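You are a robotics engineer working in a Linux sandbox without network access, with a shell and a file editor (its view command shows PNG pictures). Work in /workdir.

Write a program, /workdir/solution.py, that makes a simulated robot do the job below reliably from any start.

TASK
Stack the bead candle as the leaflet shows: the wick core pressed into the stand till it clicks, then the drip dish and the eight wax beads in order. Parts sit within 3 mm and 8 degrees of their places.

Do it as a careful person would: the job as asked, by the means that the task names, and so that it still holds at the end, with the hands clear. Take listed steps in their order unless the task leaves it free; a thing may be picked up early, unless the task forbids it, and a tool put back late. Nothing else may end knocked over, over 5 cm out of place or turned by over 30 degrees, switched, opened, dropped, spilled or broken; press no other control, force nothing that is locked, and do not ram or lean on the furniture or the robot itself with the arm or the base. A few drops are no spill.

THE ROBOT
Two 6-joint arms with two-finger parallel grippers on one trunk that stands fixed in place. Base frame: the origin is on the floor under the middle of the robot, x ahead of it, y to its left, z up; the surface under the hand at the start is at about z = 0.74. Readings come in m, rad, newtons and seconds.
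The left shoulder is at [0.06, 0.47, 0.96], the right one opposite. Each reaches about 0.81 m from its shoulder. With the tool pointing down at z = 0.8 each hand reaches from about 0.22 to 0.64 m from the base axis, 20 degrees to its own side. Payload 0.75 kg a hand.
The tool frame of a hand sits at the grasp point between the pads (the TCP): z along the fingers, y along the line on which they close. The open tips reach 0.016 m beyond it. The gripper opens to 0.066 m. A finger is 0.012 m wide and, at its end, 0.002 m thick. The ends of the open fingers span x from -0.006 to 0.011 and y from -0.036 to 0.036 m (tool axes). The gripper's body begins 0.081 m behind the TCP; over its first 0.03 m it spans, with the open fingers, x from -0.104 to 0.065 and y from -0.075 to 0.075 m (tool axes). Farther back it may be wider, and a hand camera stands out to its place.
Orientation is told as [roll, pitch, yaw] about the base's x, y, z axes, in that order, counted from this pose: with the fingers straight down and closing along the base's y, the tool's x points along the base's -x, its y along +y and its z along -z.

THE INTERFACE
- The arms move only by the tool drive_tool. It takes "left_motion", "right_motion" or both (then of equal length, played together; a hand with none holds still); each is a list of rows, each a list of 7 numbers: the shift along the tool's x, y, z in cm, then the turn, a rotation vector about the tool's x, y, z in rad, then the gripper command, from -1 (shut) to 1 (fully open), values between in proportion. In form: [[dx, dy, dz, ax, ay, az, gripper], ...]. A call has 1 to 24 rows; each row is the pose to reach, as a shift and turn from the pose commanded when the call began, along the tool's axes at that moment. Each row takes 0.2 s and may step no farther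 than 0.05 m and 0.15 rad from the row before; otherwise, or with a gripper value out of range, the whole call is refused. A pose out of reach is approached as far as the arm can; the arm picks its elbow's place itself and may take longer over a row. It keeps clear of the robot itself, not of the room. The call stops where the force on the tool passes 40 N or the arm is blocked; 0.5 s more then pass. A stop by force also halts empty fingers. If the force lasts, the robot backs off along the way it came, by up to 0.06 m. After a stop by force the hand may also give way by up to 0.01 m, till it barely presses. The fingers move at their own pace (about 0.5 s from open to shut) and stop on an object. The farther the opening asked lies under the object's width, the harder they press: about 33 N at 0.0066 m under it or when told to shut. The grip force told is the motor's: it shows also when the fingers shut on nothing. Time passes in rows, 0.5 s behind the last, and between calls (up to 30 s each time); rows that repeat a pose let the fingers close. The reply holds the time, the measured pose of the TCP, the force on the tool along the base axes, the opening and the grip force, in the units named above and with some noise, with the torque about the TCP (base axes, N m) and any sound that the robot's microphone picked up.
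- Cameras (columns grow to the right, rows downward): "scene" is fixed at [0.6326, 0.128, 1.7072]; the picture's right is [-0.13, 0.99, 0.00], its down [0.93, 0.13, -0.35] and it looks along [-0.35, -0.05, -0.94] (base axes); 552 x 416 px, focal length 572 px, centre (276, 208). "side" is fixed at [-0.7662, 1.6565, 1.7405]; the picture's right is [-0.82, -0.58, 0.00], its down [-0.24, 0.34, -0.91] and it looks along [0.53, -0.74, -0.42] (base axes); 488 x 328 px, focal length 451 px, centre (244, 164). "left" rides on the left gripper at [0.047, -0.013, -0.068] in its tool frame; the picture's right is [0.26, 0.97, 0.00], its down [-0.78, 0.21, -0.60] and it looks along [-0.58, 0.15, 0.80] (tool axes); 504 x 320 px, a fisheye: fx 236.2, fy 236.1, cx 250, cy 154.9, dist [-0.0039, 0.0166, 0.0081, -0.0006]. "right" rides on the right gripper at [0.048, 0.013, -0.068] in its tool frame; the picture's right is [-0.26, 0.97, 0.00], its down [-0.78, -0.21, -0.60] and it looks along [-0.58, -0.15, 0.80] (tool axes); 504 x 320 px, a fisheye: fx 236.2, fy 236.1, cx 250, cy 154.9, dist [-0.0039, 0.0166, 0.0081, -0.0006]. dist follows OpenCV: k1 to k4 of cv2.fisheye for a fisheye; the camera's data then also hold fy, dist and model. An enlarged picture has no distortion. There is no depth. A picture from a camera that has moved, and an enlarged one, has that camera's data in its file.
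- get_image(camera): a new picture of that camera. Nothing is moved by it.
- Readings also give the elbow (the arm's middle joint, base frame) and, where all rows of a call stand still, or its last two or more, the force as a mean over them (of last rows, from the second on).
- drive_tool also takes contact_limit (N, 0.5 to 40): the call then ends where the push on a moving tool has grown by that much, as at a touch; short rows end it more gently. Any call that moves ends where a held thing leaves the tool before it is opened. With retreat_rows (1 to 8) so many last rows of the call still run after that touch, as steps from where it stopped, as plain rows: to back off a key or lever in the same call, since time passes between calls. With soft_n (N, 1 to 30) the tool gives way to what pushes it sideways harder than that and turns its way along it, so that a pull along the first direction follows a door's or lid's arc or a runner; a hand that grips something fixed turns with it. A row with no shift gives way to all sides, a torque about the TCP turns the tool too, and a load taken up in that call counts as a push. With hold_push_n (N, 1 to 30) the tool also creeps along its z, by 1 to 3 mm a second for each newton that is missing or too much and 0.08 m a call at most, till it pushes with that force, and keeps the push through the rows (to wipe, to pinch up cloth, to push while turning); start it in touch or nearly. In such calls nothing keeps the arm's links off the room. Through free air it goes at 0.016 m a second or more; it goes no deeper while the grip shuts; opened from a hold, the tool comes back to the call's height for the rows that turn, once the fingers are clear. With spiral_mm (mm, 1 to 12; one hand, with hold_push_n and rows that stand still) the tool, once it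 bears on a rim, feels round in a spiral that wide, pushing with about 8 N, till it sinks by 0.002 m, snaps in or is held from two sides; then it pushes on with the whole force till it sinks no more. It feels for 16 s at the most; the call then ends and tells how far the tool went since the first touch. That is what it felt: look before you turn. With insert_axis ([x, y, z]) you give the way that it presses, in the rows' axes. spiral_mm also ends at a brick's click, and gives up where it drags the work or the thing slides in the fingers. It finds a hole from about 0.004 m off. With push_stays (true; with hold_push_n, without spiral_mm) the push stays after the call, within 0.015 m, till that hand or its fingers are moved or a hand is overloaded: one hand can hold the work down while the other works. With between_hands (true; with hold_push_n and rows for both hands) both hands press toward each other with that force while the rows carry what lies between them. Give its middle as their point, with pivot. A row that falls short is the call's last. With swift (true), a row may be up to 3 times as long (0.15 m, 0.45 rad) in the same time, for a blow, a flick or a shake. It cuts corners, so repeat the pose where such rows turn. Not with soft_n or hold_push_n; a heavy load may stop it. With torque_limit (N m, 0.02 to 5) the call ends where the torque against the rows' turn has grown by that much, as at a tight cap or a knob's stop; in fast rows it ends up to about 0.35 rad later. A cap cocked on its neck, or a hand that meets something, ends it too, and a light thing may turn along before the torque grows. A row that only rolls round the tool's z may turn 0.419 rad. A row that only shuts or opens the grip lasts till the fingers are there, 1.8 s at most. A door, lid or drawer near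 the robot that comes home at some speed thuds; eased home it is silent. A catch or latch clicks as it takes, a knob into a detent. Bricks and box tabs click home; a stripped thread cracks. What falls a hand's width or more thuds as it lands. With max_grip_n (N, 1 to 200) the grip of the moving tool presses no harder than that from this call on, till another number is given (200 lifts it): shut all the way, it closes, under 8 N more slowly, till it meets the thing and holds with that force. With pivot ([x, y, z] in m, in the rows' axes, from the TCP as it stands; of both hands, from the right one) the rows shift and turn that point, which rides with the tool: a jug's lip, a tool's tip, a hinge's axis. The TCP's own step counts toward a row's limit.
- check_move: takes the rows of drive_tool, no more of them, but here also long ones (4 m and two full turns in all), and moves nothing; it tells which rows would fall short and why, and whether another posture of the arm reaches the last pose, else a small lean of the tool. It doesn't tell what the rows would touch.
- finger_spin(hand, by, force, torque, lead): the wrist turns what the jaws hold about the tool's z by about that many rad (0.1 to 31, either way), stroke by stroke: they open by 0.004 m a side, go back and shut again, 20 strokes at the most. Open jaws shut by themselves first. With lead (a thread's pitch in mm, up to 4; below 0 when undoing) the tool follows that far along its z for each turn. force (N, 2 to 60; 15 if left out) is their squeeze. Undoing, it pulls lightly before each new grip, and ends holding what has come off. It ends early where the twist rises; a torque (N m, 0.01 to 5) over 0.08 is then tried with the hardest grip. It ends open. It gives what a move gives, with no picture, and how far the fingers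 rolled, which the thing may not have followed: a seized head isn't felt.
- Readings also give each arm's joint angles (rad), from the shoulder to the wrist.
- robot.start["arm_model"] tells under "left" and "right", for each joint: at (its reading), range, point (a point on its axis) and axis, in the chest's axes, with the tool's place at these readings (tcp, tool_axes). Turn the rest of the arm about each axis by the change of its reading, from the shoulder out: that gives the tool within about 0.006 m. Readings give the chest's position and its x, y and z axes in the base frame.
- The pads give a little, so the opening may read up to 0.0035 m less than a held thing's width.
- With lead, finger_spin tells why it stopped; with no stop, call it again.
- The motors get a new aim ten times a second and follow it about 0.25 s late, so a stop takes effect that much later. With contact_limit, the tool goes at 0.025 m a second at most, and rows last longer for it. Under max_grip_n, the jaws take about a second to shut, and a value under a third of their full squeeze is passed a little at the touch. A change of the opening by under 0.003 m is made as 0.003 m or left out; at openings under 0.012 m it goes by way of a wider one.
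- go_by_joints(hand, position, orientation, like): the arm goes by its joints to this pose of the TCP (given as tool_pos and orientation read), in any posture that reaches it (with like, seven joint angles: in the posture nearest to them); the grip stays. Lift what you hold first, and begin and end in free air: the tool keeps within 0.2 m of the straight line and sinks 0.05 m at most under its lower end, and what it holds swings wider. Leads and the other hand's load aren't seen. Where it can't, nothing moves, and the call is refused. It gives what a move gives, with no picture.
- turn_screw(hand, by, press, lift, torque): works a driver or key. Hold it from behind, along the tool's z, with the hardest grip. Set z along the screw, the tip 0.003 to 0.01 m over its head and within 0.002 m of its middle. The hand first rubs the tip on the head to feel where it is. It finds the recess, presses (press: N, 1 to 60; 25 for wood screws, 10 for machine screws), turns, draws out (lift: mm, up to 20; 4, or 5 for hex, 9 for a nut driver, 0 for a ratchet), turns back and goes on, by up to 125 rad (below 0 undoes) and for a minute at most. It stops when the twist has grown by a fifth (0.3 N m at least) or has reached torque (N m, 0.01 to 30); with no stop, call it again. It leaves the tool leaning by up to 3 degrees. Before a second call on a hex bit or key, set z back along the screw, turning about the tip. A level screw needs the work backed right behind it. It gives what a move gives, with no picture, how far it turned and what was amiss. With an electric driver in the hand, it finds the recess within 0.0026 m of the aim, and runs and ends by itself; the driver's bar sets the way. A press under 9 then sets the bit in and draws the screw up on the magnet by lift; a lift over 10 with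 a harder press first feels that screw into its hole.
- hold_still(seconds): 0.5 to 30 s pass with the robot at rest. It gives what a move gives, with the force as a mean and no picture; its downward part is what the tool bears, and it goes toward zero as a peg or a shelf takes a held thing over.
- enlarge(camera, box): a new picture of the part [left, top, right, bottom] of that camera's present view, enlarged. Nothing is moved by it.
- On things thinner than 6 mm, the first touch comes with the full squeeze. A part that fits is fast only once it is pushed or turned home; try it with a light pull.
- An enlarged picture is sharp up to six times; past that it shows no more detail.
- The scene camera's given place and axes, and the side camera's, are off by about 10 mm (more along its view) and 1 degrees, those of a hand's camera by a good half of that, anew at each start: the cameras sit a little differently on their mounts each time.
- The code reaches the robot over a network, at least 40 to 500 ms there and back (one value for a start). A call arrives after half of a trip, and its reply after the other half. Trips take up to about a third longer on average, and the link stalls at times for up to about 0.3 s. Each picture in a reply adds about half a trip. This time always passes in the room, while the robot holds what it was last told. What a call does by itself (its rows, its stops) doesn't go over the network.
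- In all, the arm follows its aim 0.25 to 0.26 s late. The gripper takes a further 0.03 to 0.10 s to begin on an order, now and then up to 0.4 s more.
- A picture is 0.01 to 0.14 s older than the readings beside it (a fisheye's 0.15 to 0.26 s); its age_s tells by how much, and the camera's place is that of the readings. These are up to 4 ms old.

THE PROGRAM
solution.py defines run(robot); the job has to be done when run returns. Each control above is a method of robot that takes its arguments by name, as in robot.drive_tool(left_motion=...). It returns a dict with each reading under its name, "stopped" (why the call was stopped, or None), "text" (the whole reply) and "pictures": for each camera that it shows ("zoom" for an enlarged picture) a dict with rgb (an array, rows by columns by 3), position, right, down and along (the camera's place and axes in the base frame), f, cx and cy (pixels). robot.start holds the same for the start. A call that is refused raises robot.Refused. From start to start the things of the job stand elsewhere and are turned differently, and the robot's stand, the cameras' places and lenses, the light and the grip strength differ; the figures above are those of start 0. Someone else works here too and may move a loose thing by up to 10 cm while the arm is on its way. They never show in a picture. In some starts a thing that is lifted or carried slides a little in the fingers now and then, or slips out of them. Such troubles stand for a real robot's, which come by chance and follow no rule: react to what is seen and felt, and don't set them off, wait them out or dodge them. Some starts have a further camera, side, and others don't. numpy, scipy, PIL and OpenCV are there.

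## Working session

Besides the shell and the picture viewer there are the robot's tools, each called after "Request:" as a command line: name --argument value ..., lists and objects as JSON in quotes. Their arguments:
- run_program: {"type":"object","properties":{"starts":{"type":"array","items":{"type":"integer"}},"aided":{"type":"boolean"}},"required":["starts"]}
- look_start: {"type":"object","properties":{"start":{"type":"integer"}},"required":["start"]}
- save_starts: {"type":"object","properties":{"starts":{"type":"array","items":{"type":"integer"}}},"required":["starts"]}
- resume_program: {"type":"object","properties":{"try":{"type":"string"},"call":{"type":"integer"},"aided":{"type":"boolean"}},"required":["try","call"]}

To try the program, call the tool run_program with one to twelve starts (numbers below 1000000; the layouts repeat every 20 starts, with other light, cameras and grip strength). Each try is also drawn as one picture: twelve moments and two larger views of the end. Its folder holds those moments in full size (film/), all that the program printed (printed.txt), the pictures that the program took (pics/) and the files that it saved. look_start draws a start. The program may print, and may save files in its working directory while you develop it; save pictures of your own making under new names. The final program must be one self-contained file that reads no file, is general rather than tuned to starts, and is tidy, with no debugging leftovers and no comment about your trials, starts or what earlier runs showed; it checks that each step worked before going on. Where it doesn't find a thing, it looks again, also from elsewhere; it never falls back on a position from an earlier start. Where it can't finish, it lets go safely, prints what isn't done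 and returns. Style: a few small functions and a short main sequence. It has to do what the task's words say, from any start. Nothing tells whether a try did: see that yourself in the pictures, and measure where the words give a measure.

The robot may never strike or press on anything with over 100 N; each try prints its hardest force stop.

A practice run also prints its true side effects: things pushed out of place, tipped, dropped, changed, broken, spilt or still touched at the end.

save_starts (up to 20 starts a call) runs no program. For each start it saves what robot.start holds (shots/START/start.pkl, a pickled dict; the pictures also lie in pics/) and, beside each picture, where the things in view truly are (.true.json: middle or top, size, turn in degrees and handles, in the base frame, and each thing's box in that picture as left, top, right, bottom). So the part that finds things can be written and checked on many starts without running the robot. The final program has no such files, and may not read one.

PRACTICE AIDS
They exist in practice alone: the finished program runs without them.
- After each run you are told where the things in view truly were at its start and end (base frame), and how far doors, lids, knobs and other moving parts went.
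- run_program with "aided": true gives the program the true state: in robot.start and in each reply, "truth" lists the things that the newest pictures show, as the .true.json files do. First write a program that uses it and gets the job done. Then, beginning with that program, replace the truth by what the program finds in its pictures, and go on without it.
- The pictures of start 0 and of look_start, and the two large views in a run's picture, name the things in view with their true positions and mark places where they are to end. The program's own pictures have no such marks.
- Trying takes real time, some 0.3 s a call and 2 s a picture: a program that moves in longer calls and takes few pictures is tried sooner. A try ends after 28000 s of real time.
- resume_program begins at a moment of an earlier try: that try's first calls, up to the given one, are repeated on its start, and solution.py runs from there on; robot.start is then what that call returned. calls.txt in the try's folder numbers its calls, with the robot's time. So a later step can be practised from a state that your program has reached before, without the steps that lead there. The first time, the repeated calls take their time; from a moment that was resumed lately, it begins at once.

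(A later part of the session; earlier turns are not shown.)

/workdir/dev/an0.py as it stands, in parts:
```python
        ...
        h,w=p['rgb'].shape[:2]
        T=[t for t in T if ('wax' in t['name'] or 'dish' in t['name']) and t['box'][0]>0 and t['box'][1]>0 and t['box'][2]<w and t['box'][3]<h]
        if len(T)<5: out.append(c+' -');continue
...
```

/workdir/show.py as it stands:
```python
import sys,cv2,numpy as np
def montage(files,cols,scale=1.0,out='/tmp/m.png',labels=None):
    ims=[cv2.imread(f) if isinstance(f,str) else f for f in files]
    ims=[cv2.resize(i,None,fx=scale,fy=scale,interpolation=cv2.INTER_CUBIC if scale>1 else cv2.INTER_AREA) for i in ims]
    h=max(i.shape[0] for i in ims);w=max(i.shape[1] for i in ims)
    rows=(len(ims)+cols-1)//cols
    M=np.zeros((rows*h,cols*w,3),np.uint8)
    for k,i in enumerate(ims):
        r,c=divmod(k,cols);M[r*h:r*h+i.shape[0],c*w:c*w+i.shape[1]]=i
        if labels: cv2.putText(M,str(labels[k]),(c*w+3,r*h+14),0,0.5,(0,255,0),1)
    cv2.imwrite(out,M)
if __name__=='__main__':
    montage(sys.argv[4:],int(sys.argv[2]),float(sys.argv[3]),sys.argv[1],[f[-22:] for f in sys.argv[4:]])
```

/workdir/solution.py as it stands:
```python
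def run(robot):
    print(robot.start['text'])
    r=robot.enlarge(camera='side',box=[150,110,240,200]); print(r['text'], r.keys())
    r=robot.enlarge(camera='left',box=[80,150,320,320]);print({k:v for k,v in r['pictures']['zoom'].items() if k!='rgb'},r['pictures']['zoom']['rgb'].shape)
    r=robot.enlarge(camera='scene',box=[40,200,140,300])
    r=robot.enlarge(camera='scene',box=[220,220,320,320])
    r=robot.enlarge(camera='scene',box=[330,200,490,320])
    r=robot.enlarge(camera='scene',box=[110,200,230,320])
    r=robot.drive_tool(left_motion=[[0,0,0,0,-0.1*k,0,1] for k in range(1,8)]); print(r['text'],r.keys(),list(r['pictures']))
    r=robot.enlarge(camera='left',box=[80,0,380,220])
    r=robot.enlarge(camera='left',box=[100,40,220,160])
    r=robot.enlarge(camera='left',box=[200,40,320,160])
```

View /tmp/m.png

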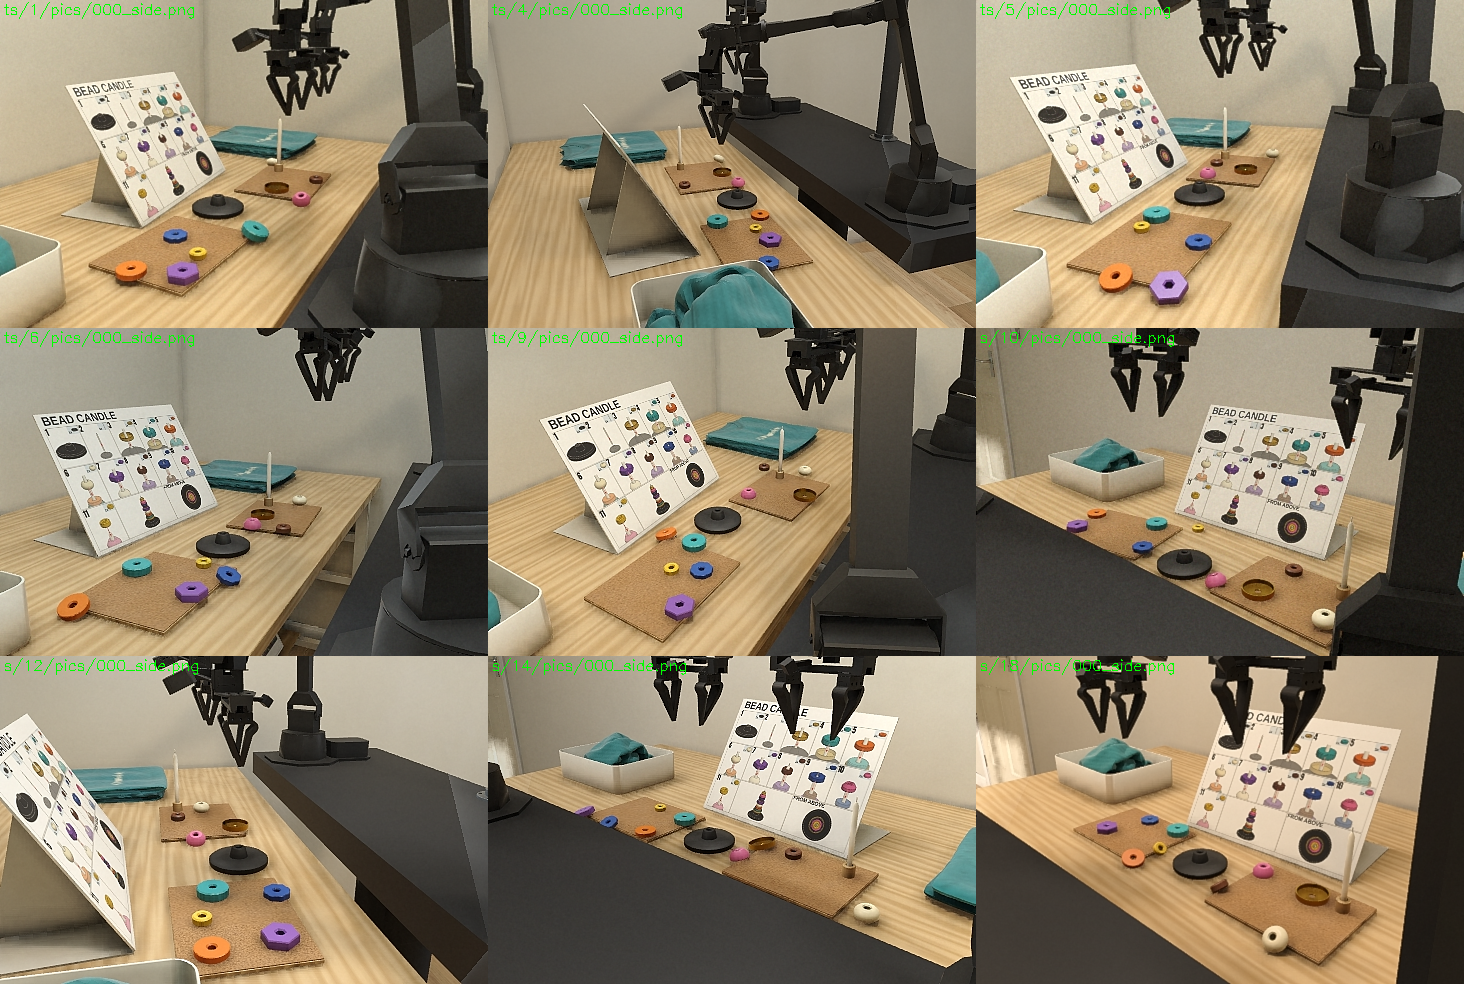

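```bash
cd /workdir; sed -i "s/if ('wax' in t/if 'box' in t and ('wax' in t/" dev/an0.py; python3 dev/an0.py
```

```text
0 left n9 rot[-4.9  1.9  2.4] t[-8.  -1.3 -1. ] rms0.6 right n5 rot[ -1.9 -12.   -2.9] t[-57.3  -1.8 -25.6] rms1.4
     stand [401.  89.] dL 0.511 dR 0.655 core dL 0.785 dR 0.473 leaf [245.   0.]
1 left n7 rot[-3.8 -4.  -0.4] t[-16.4  13.9  -9.3] rms3.0 right -
     stand [495. 105.] dL 0.568 dR 0.721 core dL 0.798 dR 0.501 leaf [198. -45.]
2 left n8 rot[ 1.4 -2.5 -1.9] t[-15.7  -4.1   1.9] rms0.7 right n7 rot[1.3 1.9 1.7] t[-9.8 -2.3  2.3] rms0.9
     stand [461.  34.] dL 0.592 dR 0.644 core dL 0.853 dR 0.472 leaf [212.  55.]
3 left n9 rot[ 0.8 -1.6 -2.1] t[-17.6   3.2  -5.8] rms1.7 right n7 rot[-2.1  0.3 -2.3] t[ 2.3 -1.9 -6.9] rms0.3
     stand [488.  84.] dL 0.576 dR 0.700 core dL 0.782 dR 0.489 leaf [-488.  -84.]
4 left - right n9 rot[ 2.7 -0.6 -1.3] t[-2.3  6.6 -0.1] rms0.5
     stand [348. 124.] dL 0.450 dR 0.660 core dL 0.736 dR 0.490 leaf [289.  40.]
5 left n7 rot[-2.4  0.9  3. ] t[ 2.4 -3.8  1.2] rms0.4 right -
     stand [416. 174.] dL 0.463 dR 0.736 core dL 0.693 dR 0.523 leaf [226. -30.]
6 left n6 rot[2.4 2.6 0.3] t[ 13.2  13.4 -10.3] rms0.5 right n8 rot[-0.8 -1.1  0.7] t[-11.2  -1.3   1.4] rms0.6
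     stand [479.  52.] dL 0.592 dR 0.669 core dL 0.853 dR 0.491 leaf [-479.  -52.]
7 left n8 rot[-3.1 -0.9  3.6] t[-16.7  -2.9  -3.9] rms1.0 right -
     stand [482.  93.] dL 0.566 dR 0.704 core dL 0.778 dR 0.497 leaf [208.   7.]
8 left n7 rot[-0.2 -2.6  5.3] t[-3.9 -9.3 -1.7] rms0.7 right -
     stand [373.  16.] dL 0.551 dR 0.578 core dL 0.825 dR 0.442 leaf [266.  18.]
9 left n7 rot[ 0.4 -0.6 -2.9] t[8.7 8.6 1.7] rms0.8 right n7 rot[-1.4  0.1 -3.4] t[ 3.  -0.  -0.7] rms0.8
     stand [484.  78.] dL 0.577 dR 0.693 core dL 0.788 dR 0.482 leaf [-484.  -78.]
10 left n9 rot[-0.4  0.6  4.3] t[-5.8 -3.4  2.4] rms0.3 right -
     stand [346.  33.] dL 0.522 dR 0.579 core dL 0.823 dR 0.434 leaf [293.  18.]
11 left n7 rot[-2.2  2.1  2.8] t[ 2.4 -2.4  6. ] rms0.2 right n7 rot[ 2.6  5.6 -3.7] t[ 13.6 -11.8   7.7] rms0.2
     stand [336. 102.] dL 0.460 dR 0.635 core dL 0.756 dR 0.420 leaf [259.  27.]
12 left n8 rot[-1.2  0.1 -3.3] t[-4.8  1.3 -5.8] rms0.4 right -
     stand [339.   6.] dL 0.541 dR 0.552 core dL 0.868 dR 0.402 leaf [296.  47.]
13 left n6 rot[-2.1  2.   0.7] t[1.2 5.6 3.9] rms0.3 right -
     stand [464.  66.] dL 0.571 dR 0.671 core dL 0.805 dR 0.502 leaf [224.  40.]
14 left n7 rot[-1.8  2.2  1.6] t[13.5  4.6  8.4] rms0.7 right n6 rot[ 0.4  2.4 -3.7] t[7.8 6.8 5.4] rms0.4
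     stand [391. 139.] dL 0.468 dR 0.693 core dL 0.736 dR 0.490 leaf [229. -60.]
15 left n6 rot[ 2.7  0.1 -0.1] t[-7.6 -0.9  8.4] rms2.3 right n7 rot[-0.6 -2.8  2.5] t[1.  1.6 3.4] rms0.5
     stand [488.  94.] dL 0.570 dR 0.708 core dL 0.791 dR 0.496 leaf [204.  30.]
16 left n6 rot[ 1.  -2.7 -1.2] t[-12.6   7.8  -3. ] rms2.5 right n7 rot[ 2.3  2.7 -7.3] t[-12.6   9.8  12.6] rms1.7
     stand [433.  89.] dL 0.533 dR 0.672 core dL 0.805 dR 0.502 leaf [254.  58.]
17 left n8 rot[0.9 1.3 0.5] t[-0.2  1.9 12.7] rms0.3 right -
     stand [422. 115.] dL 0.507 dR 0.688 core dL 0.737 dR 0.479 leaf [195.  43.]
18 left n8 rot[-3.4 -5.8 -0.4] t[-24.5   1.9  -8.3] rms2.8 right n7 rot[ 0.6 -0.3 -1.1] t[-10.    3.3   1.2] rms0.2
     stand [445.  85.] dL 0.544 dR 0.675 core dL 0.802 dR 0.511 leaf [225. -35.]
19 left n8 rot[-1.6  5.1  0.7] t[24.  2.  2.] rms2.1 right n7 rot[ 0.5 -0.7 -2.3] t[-3.1 -3.   2.3] rms0.3
     stand [429.  28.] dL 0.576 dR 0.620 core dL 0.847 dR 0.479 leaf [238.  48.]
```

```bash
cd /workdir; cat > dev/base0.py <<'E'
import numpy as np, cv2, pickle
from scipy.spatial.transform import Rotation as Ro
np.set_printoptions(precision=1,suppress=True,linewidth=200)
R0=np.diag([-1.,1,-1])
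SH={'left':np.array([.06,.47,.96]),'right':np.array([.06,-.47,.96])}
def rot(v): return Ro.from_rotvec(v).as_matrix()
def rv(R): return Ro.from_matrix(R).as_rotvec()
def att(head,tilt): return Ro.from_euler('xyz',[0,-tilt,head]).as_matrix()@R0
class Hand:
    def __init__(s,robot,n):
        s.r=robot;s.n=n;s.g=1;s.read(robot.start);s.cp=s.p.copy();s.cR=s.R.copy()
    def read(s,r):
        s.last=r;s.p=np.array(r[s.n+'_tool_pos']);s.R=Ro.from_euler('xyz',r[s.n+'_orientation']).as_matrix()@R0
        s.f=np.array(r[s.n+'_contact_force']);s.w=r[s.n+'_gripper_width'];s.q=r[s.n+'_joint angles']
    def head(s,p): d=p-SH[s.n];return np.arctan2(d[1],d[0])
    def cmd(s,p,R=None,step=.03,**kw):
        R=s.cR if R is None else R
        while True:
            d=s.cR.T@(p-s.cp);a=rv(s.cR.T@R)
            n=int(max(1,np.ceil(np.linalg.norm(d)/step),np.ceil(np.linalg.norm(a)/.12)))
            m=min(n,24)
            rows=[[*(d*100*k/n),*(a*k/n),s.g] for k in range(1,m+1)]
            r=s.r.drive_tool(**{s.n+'_motion':np.array(rows).tolist()},**kw)
            s.cp=s.cp+s.cR@d*m/n;s.cR=s.cR@rot(a*m/n);s.read(r)
            if r['stopped']: print('STOP',r['stopped']);return r
            if m==n:return r
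    def go(s,p,R,it=3,v=False):
        p=np.array(p,float)
        s.cmd(p,R)
        for i in range(it):
            e=p-s.p;a=rv(R@s.R.T)
            if v:print('   err',e*1000,np.degrees(a),'f',s.f)
            if np.linalg.norm(e)<.0006:break
            s.cmd(s.cp+e,rot(a)@s.cR)
        if v:print('  final',(p-s.p)*1000,np.degrees(rv(R@s.R.T)),'off',(s.cp-s.p)*1000,np.degrees(rv(s.cR@s.R.T)),'f',s.f)
    def grip(s,w,**kw):
        s.g=w/.033-1;return s.cmd(s.cp,**kw)
def truth(r): return {t['name']:t for t in r['truth']}
def extra(r): return [l for l in r['text'].split('\n') if not l.startswith(('left_','right_','chest','clock')) and 'joints allow' not in l]
E
cat > dev/e1.py <<'E'
def run(robot):
    L=Hand(robot,'left');Rh=Hand(robot,'right');T=truth(robot.start)
    S=np.array(T['iron candle stand']['centre']);B=np.array(T['fluted wax bead']['centre'])
    log=[]
    def pic(c='left'):
        r=robot.get_image(camera=c);log.append((r['pictures'][c],L.p,L.R,L.q))
    Rh.go([.2,-.3,1.05],att(.9,0),0)
    L.go([.25,.45,1.05],att(0,0),0)
    pic('scene')
    for b in ([50,120,230,260],[190,160,370,300],[310,170,490,320]):
        log.append((robot.enlarge(camera='scene',box=b)['pictures']['zoom'],))
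    for P,zs in ((B,(.95,.87,.80)),(S,(.95,.87,.82))):
      for tilt in (0,.4):
        for z in zs:
            p=np.array([*P[:2],z]);print(p*1000,tilt)
            L.go(p,att(L.head(p),tilt),3,True);pic()
    L.go([S[0],S[1]+.15,.86],att(0,0))
    robot.get_image(camera='side')
    def sz(P,w):
        c=robot.start['pictures']['side'];q=np.array([c['right'],c['down'],c['along']])@(P-c['position'])
        u=c['cx']+c['f']*q[0]/q[2];v=c['cy']+c['f']*q[1]/q[2]
        robot.enlarge(camera='side',box=[int(u-w),int(max(0,v-w*.67)),int(u+w),int(v+w*.67)])
    sz(L.p+[0,0,.08],130);sz(L.p+[0,0,.02],55)
    for w in (.066,.03,0):
        L.grip(w);print(L.w);pic()
    L.grip(.04)
    L.go([S[0],S[1]+.15,.86],att(-1.57,0))
    sz(L.p+[0,0,.08],130);sz(L.p+[0,0,.02],55)
    pickle.dump(log,open('log.pkl','wb'))
E
cat dev/base0.py dev/e1.py > solution.py
```

```text
(no output)
```

Request:
run_program --starts '[12]' --aided true

```text
start 12: the program ran to its end; ended at 73 s after 82 calls; force stops 0; side effects: none; picture: runs/003_start12/film.png
truly, at the start (base frame, m): iron candle stand middle [0.339, 0.006, 0.757], turned -16.0 degrees; drip dish middle [0.313, -0.166, 0.754], turned 107.0 degrees; fluted wax bead middle [0.405, 0.135, 0.757], turned 10.0 degrees; flat wax bead middle [0.426, 0.284, 0.754], turned 91.0 degrees; round wax bead middle [0.375, -0.294, 0.76], turned 114.0 degrees; six-sided wax bead middle [0.335, 0.275, 0.756], turned 68.0 degrees; drum wax bead middle [0.435, -0.245, 0.756], turned 90.0 degrees; flower wax bead middle [0.307, 0.155, 0.754], turned -130.0 degrees; cone wax bead middle [0.407, -0.108, 0.754], turned -120.0 degrees; small wax bead middle [0.43, 0.21, 0.755], turned 91.0 degrees; wick core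 middle [0.431, -0.315, 0.825], turned 90.0 degrees; core board middle [0.387, -0.239, 0.755], turned -90.0 degrees; bead board middle [0.382, 0.207, 0.744], turned -89.0 degrees; bead candle leaflet middle [0.635, 0.053, 0.873], turned -85.0 degrees
truly, at the end (base frame, m): iron candle stand middle [0.339, 0.006, 0.757], turned -16.0 degrees; drip dish middle [0.313, -0.166, 0.754], turned 107.0 degrees; fluted wax bead middle [0.405, 0.135, 0.757], turned 10.0 degrees; flat wax bead middle [0.426, 0.284, 0.754], turned 91.0 degrees; round wax bead middle [0.375, -0.294, 0.76], turned 114.0 degrees; six-sided wax bead middle [0.335, 0.275, 0.756], turned 68.0 degrees; drum wax bead middle [0.435, -0.245, 0.756], turned 90.0 degrees; flower wax bead middle [0.307, 0.155, 0.754], turned -130.0 degrees; cone wax bead middle [0.407, -0.108, 0.754], turned -120.0 degrees; small wax bead middle [0.43, 0.21, 0.755], turned 91.0 degrees; wick core middle [0.431, -0.315, 0.825], turned 90.0 degrees; bead board middle [0.382, 0.207, 0.744], turned -89.0 degrees; bead candle leaflet middle [0.635, 0.053, 0.873], turned -85.0 degrees; core board middle [0.387, -0.239, 0.755], turned -90.0 degrees; teal t-shirt middle [0.573, 0.534, 0.79], its own corners (two of the hem, then the upper outer ends) [[0.673, 0.491, 0.746], [0.64, 0.509, 0.745], [0.67, 0.574, 0.775], [0.67, 0.559, 0.748]], the middle of its top edge [0.515, 0.556, 0.822], 12% lying open
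.7]
   err [ 0.4 -1.2  3.5] [-0.3 -0.4  0.2] f [ 1.3 -0.4 -1.2]
   err [-0.5 -1.7 -0.7] [ 0.   0.  -0.4] f [ 1.6 -1.2 -0.7]
  final [ 0.3 -0.7 -1.1] [ 0.1  0.1 -0.2] off [ 1.4 -4.3  6.2] [-0.3 -1.  -0.4] f [-0.4 -0.3 -0.9]
[405. 135. 870.] 0.4
   err [-0.4  1.3 -5.5] [ 0.4  0.4 -0. ] f [ 0.6 -0.2  0.9]
   err [0.2 1.3 0.4] [ 0.4 -0.2  0.2] f [-0.6  0.2  1.3]
   err [-0.3 -0.8  0.8] [ 0.  -0.1 -0.3] f [-1.   0.6  0.2]
  final [-0.3 -0.9  1. ] [-0.2 -0.   0.1] off [-0.8  0.9 -3.3] [ 0.7  0.1 -0.1] f [0.7 0.1 0.9]
[405. 135. 800.] 0.4
   err [-1.1  3.2 -7.4] [ 0.7  0.2 -0.1] f [ 0.3 -0.6  2.1]
   err [-0.6  0.5  1.3] [ 0.2  0.2 -0. ] f [-0.2  0.5  1.2]
   err [ 0.4 -0.5  2.5] [-0.2 -0.2 -0. ] f [ 0.6 -0.7 -0.2]
  final [ 1.5 -1.3  3.3] [-0.4 -0.5 -0. ] off [ 0.2  1.9 -0.3] [ 0.3 -0.2 -0.2] f [ 0.2 -0.3 -0.4]
[339.   6. 950.] 0
   err [-0.6 -0.2 -3.4] [0.2 0.2 0. ] f [-2.6  4.3 -0.3]
   err [-0.6  0.5 -3. ] [0.2 0.1 0. ] f [ 0.6 -1.4  1.5]
   err [-0.2  0.  -0.7] [0.1 0.1 0. ] f [ 0.  -1.   1.7]
  final [ 0.  -0.3  1.6] [-0.1 -0.1 -0. ] off [-1.4 -0.  -5.5] [0.4 0.4 0.1] f [ 0.  -0.8  1.8]
[339.   6. 870.] 0
   err [-1.1  1.2 -8. ] [0.4 0.4 0.1] f [-0.4  0.2  1. ]
   err [-0.1 -0.7  0.2] [0.2 0.3 0.1] f [ 1.1 -0.8  1. ]
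   err [ 2.  -0.9  4.4] [-0.2 -0.5 -0.1] f [-3.1  3.1  0. ]
  final [0.4 1.  0.2] [-0.2 -0.4 -0.1] off [ 1.2  0.6 -3.2] [ 0.1 -0.1  0.1] f [-2.4  3.4 -0.7]
[339.   6. 820.] 0
   err [-1.   3.3 -7.3] [ 0.5  0.2 -0. ] f [1.2 0.1 1.9]
   err [-0.3 -0.4  1. ] [-0.   0.3  0. ] f [-0.7  1.5 -0.4]
   err [ 0.  -0.5  1.6] [-0.1  0.1  0. ] f [ 0.6 -0.8  0.1]
  final [ 1.5 -0.1  1.8] [-0.1 -0.3  0.1] off [ 0.2  2.3 -2.9] [0.3 0.3 0.2] f [-0.3  0.6  0.5]
[339.   6. 950.] 0.4
   err [-1.6  0.   7.7] [-1.  -0.6  0. ] f [ 2.5 -4.3 -0.3]
   err [0.9 1.  0.4] [0.1 0.1 0. ] f [ 1.9 -4.4 -0.3]
   err [ 1.3  0.1 -0.4] [0.1 0.1 0. ] f [ 1.5 -3.6 -0.4]
  final [ 1.  -0.1 -0.5] [0.1 0.2 0.1] off [1.6 1.  7.2] [-0.6 -0.1  0.2] f [ 1.7 -3.4  0. ]
[339.   6. 870.] 0.4
   err [-0.5  1.2 -5.5] [0.9 0.4 0.3] f [-0.5 -0.8  0.9]
   err [ 0.1 -2.7  3.2] [-0.6 -0.1 -0.5] f [-2.4  2.2  1. ]
   err [ 0.4 -0.1  0.8] [-0.2 -0.3 -0. ] f [-1.3  3.4  0.3]
  final [0.  0.4 0.7] [-0.2  0.   0.4] off [ 0.  -1.2 -0.8] [-0.1  0.   0.1] f [-0.4 -0.1  0.5]
[339.   6. 820.] 0.4
   err [-1.7  2.6 -6.9] [0.3 0.1 0.2] f [ 0.6 -1.2  1.5]
   err [-0.3 -0.1 -0.3] [0.4 0.2 0.2] f [0.8 0.8 2.1]
  final [-0.3 -0.1 -0.3] [0.4 0.2 0.2] off [-2.   2.5 -7.2] [0.7 0.2 0.4] f [0.8 0.8 2.1]
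0.066
0.03
0.0
```

```bash
cd /workdir; ls runs/003_start12 runs/003_start12/pics | tr '\n' ' '; python3 show.py /tmp/m.png 3 1 $(ls runs/003_start12/pics/*left.png | tail -15);  python3 show.py /tmp/m2.png 2 1.3 $(ls runs/003_start12/pics/*zoom.png | tail -4)
```

```text
runs/003_start12: calls.txt film film.png log.pkl pics printed.txt solution.py  runs/003_start12/pics: 000_left.json 000_left.png 000_right.json 000_right.png 000_scene.json 000_scene.png 000_side.json 000_side.png 004_scene.json 004_scene.png 005_zoom.json 005_zoom.png 006_zoom.json 006_zoom.png 007_zoom.json 007_zoom.png 013_left.json 013_left.png 018_left.json 018_left.png 022_left.json 022_left.png 028_left.json 028_left.png 034_left.json 034_left.png 039_left.json 039_left.png 045_left.json 045_left.png 051_left.json 051_left.png 056_left.json 056_left.png 062_left.json 062_left.png 068_left.json 068_left.png 071_left.json 071_left.png 077_side.json 077_side.png 078_zoom.json 078_zoom.png 079_zoom.json 079_zoom.png 081_left.json 081_left.png 084_left.json 084_left.png 086_left.json 086_left.png 093_zoom.json 093_zoom.png 094_zoom.json 094_zoom.png 
```

View /tmp/m.png

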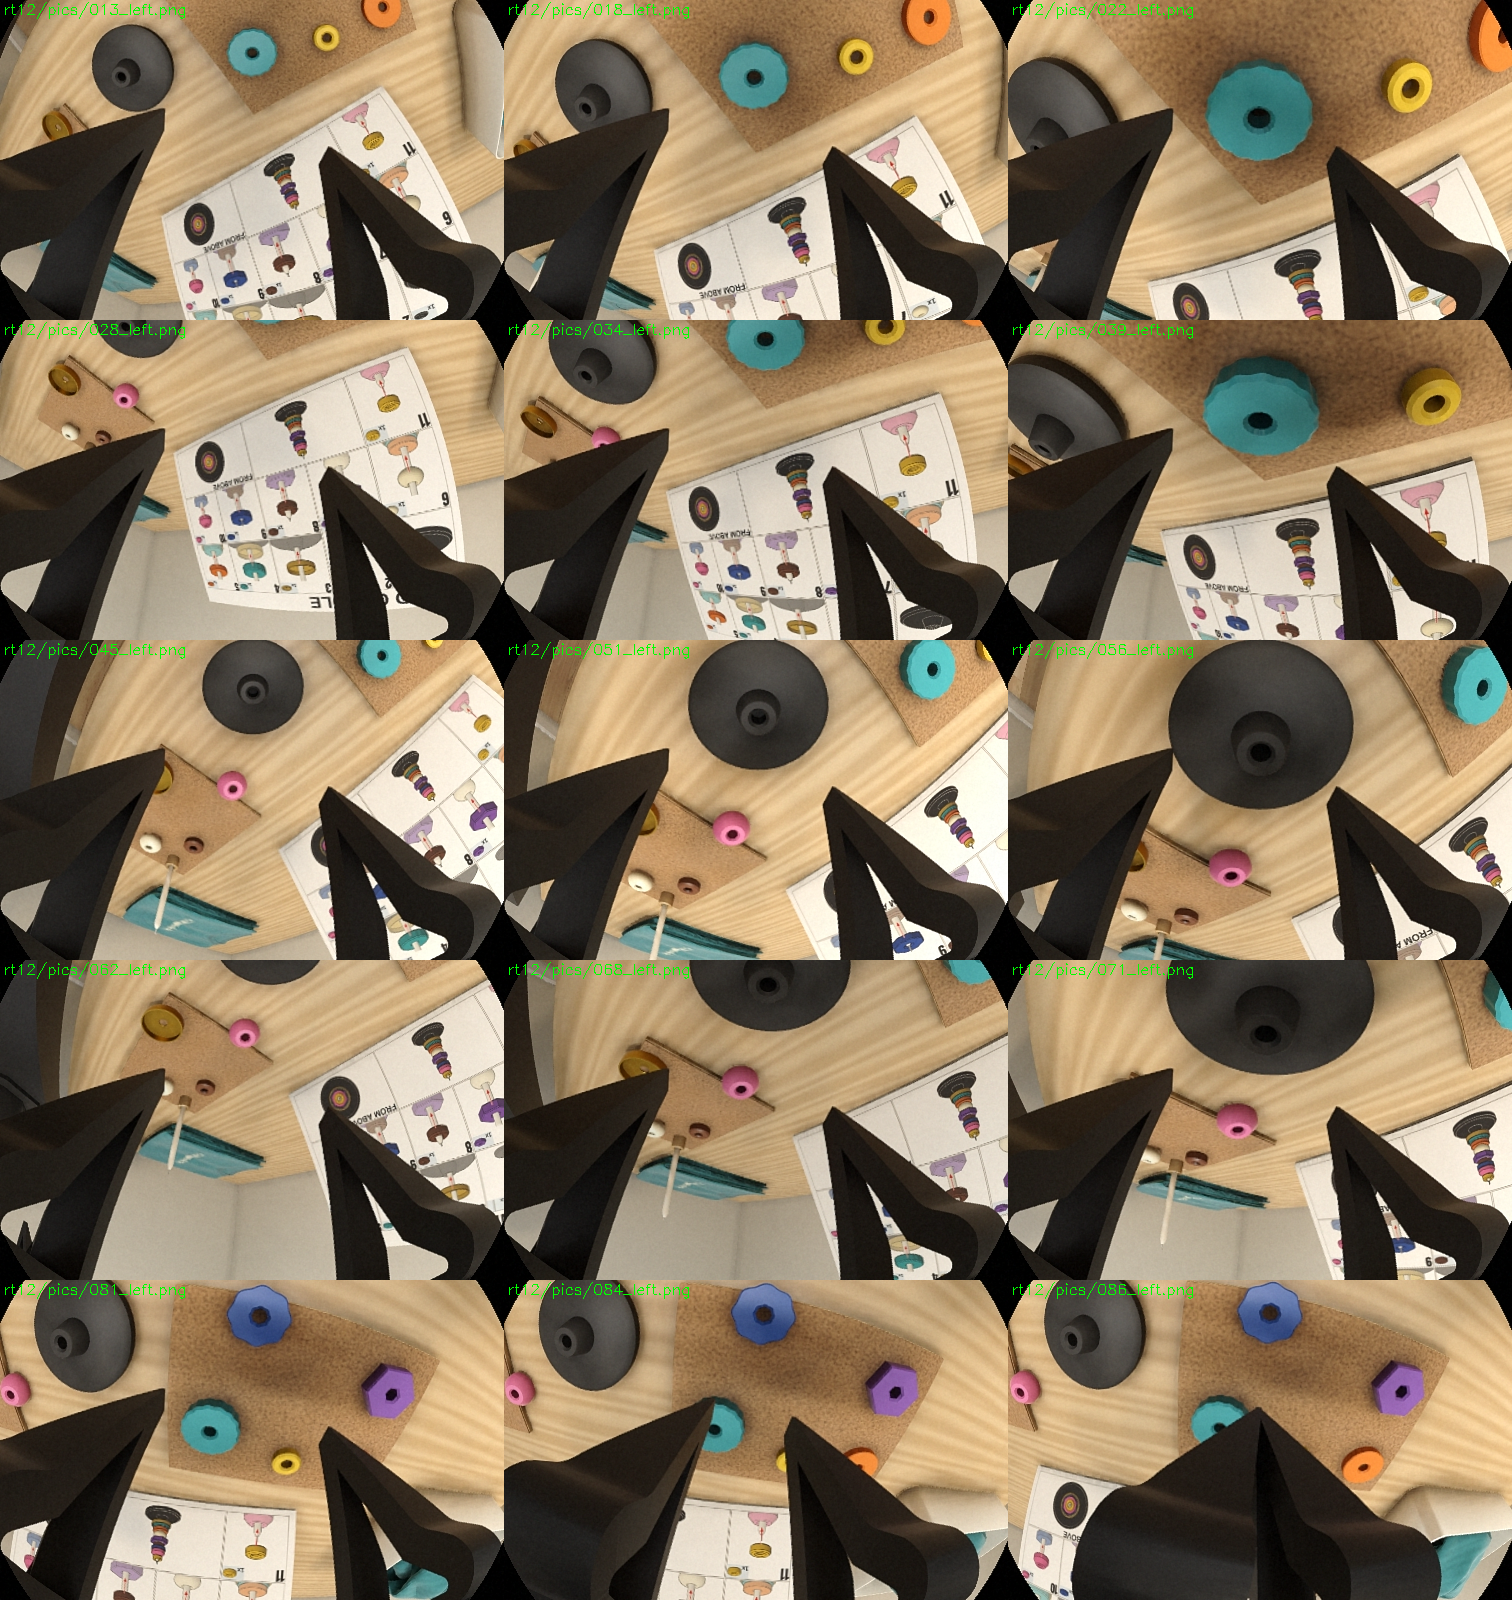

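View /tmp/m2.png

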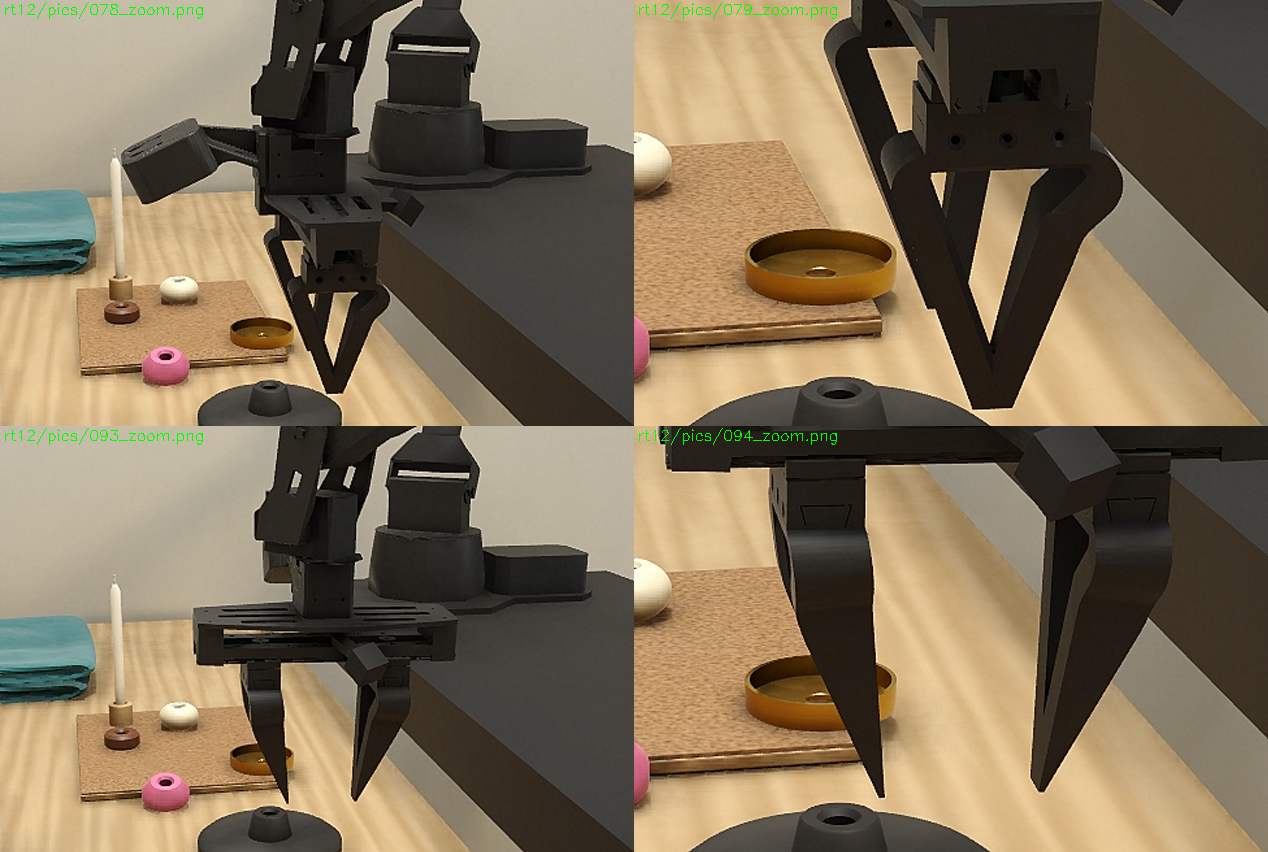

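```bash
cd /workdir; cat > dev/e2.py <<'E'
def proj(p,P):
    q=(np.atleast_2d(P)-p['position'])@np.array([p['right'],p['down'],p['along']]).T
    if 'dist' in p:
        r=np.hypot(q[:,0],q[:,1]);th=np.arctan2(r,q[:,2]);k=p['dist']
        d=th*(1+k[0]*th**2+k[1]*th**4+k[2]*th**6+k[3]*th**8)
        return np.c_[p['cx']+p['f']*d*q[:,0]/r,p['cy']+p['fy']*d*q[:,1]/r]
    return np.c_[p['cx']+p['f']*q[:,0]/q[:,2],p['cy']+p['f']*q[:,1]/q[:,2]]
def run(robot):
    L=Hand(robot,'left');Rh=Hand(robot,'right');T=truth(robot.start)
    log=[]
    def pic(H,tag,c=None,box=None):
        c=c or H.n
        r=robot.get_image(camera=c) if box is None else robot.enlarge(camera=c,box=box)
        p=list(r['pictures'].values())[0]
        T.update(truth(r))
        log.append(dict(pic=p,tag=tag,cam=c,zoom=box is not None,p=H.p,R=H.R,q=H.q,w=H.w,truth=dict(T)));return p
    def zoom(H,tag,p,P,w,c=None):
        u,v=proj(p,P)[0];h,W=p['rgb'].shape[:2]
        pic(H,tag,c,[int(max(0,u-w)),int(max(0,v-w)),int(min(W,u+w)),int(min(h,v+w))])
    def park(H):
        s=1 if H is L else -1
        H.go([*H.p[:2],1.02],H.R,0)
        p=np.array([.25,.62*s,1.02]);H.go(p,att(H.head(p),.2),0)
    park(L);park(Rh)
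    sc=pic(L,'all','scene')
    for n,t in list(T.items()):
        if 'wax' in n or 'dish' in n or 'stand' in n:
            P=np.array(t['centre']);H=L if P[1]>=T['iron candle stand']['centre'][1] else Rh
            R=att(H.head(P),.44)
            if H is Rh and np.linalg.norm(P[:2]-T['wick core']['centre'][:2])<.11: continue
            O=Rh if H is L else L
            if abs(O.p[1])<.55:park(O)
            H.go([*H.p[:2],max(.95,H.p[2])],H.R,0)
            H.go(P-R[:,2]*.22,R,0);pic(H,n+' 220')
            H.go(P-R[:,2]*.12,R,1);pic(H,n+' 120')
            H.go(P-R[:,2]*.05,R,1);p=pic(H,n+' 50')
            if ZOOM: zoom(H,n+' 50',p,P,75 if 'stand' not in n else 130)
    park(L);H=Rh
    H.go([*H.p[:2],max(.97,H.p[2])],H.R,0)
    P=np.array(T['wick core']['centre']);P[2]=.805;R=att(H.head(P),.8)
    H.go(P-R[:,2]*.22,R,0);pic(H,'wick core 220')
    for d in (120,50,20):
        H.go(P-R[:,2]*d/1000,R,1);p=pic(H,f'wick core {d}')
        if ZOOM and d==120:
            zoom(H,'wick core top',p,P+[0,0,.085],45);zoom(H,'wick core foot',p,P-[0,0,.04],45)
    H.go(P-R[:,2]*.22,R,0)
    pickle.dump(log,open('log.pkl','wb'))
ZOOM=True
E
cat dev/base0.py dev/e2.py > solution.py
```

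```text
(no output)
```

Request:
run_program --starts '[3,13]' --aided true

```text
start 3: the program ran to its end; ended at 145 s after 124 calls; force stops 0; side effects: none; picture: runs/004_start3/film.png
truly, at the start (base frame, m): iron candle stand middle [0.488, 0.084, 0.757], turned -165.0 degrees; drip dish middle [0.372, -0.122, 0.754], turned 72.0 degrees; fluted wax bead middle [0.49, 0.229, 0.757], turned 90.0 degrees; flat wax bead middle [0.511, 0.343, 0.754], turned 176.0 degrees; round wax bead middle [0.367, -0.248, 0.755], turned -77.0 degrees; six-sided wax bead middle [0.361, 0.411, 0.756], turned -90.0 degrees; drum wax bead middle [0.349, -0.01, 0.756], turned -9.0 degrees; flower wax bead middle [0.372, 0.275, 0.754], turned 112.0 degrees; cone wax bead middle [0.456, -0.093, 0.758], turned -94.0 degrees; small wax bead middle [0.373, 0.204, 0.755], turned -25.0 degrees; wick core middle [0.466, -0.198, 0.825], turned 88.0 degrees; core board middle [0.423, -0.122, 0.755], turned -92.0 degrees; bead board middle [0.445, 0.305, 0.744], turned -90.0 degrees
truly, at the end (base frame, m): iron candle stand middle [0.488, 0.084, 0.757], turned -165.0 degrees; drip dish middle [0.372, -0.122, 0.754], turned 72.0 degrees; fluted wax bead middle [0.49, 0.229, 0.757], turned 90.0 degrees; flat wax bead middle [0.511, 0.343, 0.754], turned 176.0 degrees; round wax bead middle [0.367, -0.248, 0.755], turned -77.0 degrees; six-sided wax bead middle [0.361, 0.411, 0.756], turned -90.0 degrees; drum wax bead middle [0.349, -0.01, 0.756], turned -9.0 degrees; flower wax bead middle [0.372, 0.275, 0.754], turned 112.0 degrees; cone wax bead middle [0.456, -0.093, 0.758], turned -94.0 degrees; small wax bead middle [0.373, 0.204, 0.755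], turned -25.0 degrees; wick core middle [0.466, -0.198, 0.825], turned 88.0 degrees; core board middle [0.423, -0.122, 0.755], turned -92.0 degrees; folded teal t-shirt middle [0.679, -0.479, 0.769], turned -89.0 degrees; teal t-shirt middle [0.623, 0.634, 0.79], its own corners (two of the hem, then the upper outer ends) [[0.723, 0.591, 0.746], [0.69, 0.609, 0.745], [0.72, 0.674, 0.775], [0.72, 0.659, 0.748]], the middle of its top edge [0.565, 0.656, 0.822], 12% lying open; folded teal t-shirt middle [0.696, -0.474, 0.749], turned -91.0 degrees

start 13: the program ran to its end; ended at 169 s after 138 calls; force stops 0; side effects: none; picture: runs/004_start13/film.png
truly, at the start (base frame, m): iron candle stand middle [0.464, 0.066, 0.757], turned 84.0 degrees; drip dish middle [0.399, -0.148, 0.754], turned -145.0 degrees; fluted wax bead middle [0.481, 0.181, 0.755], turned 161.0 degrees; flat wax bead middle [0.511, 0.398, 0.754], turned 2.0 degrees; round wax bead middle [0.338, -0.279, 0.751], turned -70.0 degrees; six-sided wax bead middle [0.392, 0.33, 0.756], turned 100.0 degrees; drum wax bead middle [0.507, -0.095, 0.756], turned -35.0 degrees; flower wax bead middle [0.368, 0.247, 0.754], turned -73.0 degrees; cone wax bead middle [0.352, -0.017, 0.755], turned -18.0 degrees; small wax bead middle [0.412, 0.414, 0.755], turned 97.0 degrees; wick core middle [0.49, -0.21, 0.825], turned 90.0 degrees; core board middle [0.445, -0.135, 0.755], turned -90.0 degrees; bead board middle [0.445, 0.305, 0.744], turned -90.0 degrees; bead candle leaflet middle [0.688, 0.106, 0.873], turned -80.0 degrees; folded teal t-shirt middle [0.679, -0.479, 0.769], turned -89.0 degrees; folded teal t-shirt middle [0.696, -0.474, 0.749], turned -91.0 degrees
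truly, at the end (base frame, m): iron candle stand middle [0.464, 0.066, 0.757], turned 84.0 degrees; drip dish middle [0.399, -0.148, 0.754], turned -145.0 degrees; fluted wax bead middle [0.481, 0.181, 0.755], turned 161.0 degrees; flat wax bead middle [0.511, 0.398, 0.754], turned 2.0 degrees; round wax bead middle [0.338, -0.279, 0.751], turned -70.0 degrees; six-sided wax bead middle [0.392, 0.33, 0.756], turned 100.0 degrees; drum wax bead middle [0.507, -0.095, 0.756], turned -35.0 degrees; flower wax bead middle [0.368, 0.247, 0.754], turned -73.0 degrees; cone wax bead middle [0.352, -0.017, 0.755], turned -18.0 degrees; small wax bead middle [0.412, 0.414, 0.755], turned 97.0 degrees; wick core middle [0.49, -0.21, 0.825], turned 90.0 degrees; core board middle [0.445, -0.135, 0.755], turned -90.0 degrees; folded teal t-shirt middle [0.679, -0.479, 0.769], turned -89.0 degrees; folded teal t-shirt middle [0.696, -0.474, 0.749], turned -91.0 degrees; teal t-shirt middle [0.623, 0.634, 0.79], its own corners (two of the hem, then the upper outer ends) [[0.723, 0.591, 0.746], [0.69, 0.609, 0.745], [0.72, 0.674, 0.775], [0.72, 0.659, 0.748]], the middle of its top edge [0.565, 0.656, 0.822], 12% lying open; washing basket middle [0.62, 0.64, 0.782], turned -90.0 degrees
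```

```bash
cd /workdir; python3 show.py /tmp/m.png 4 .85 runs/004_start3/pics/*zoom.png;  python3 show.py /tmp/m2.png 3 1 $(ls runs/004_start3/pics/*right.png | sed -n '3,4p;7p;14,17p') runs/004_start3/pics/0[0-1][1-9]_scene.png
```

```text
(no output)
```

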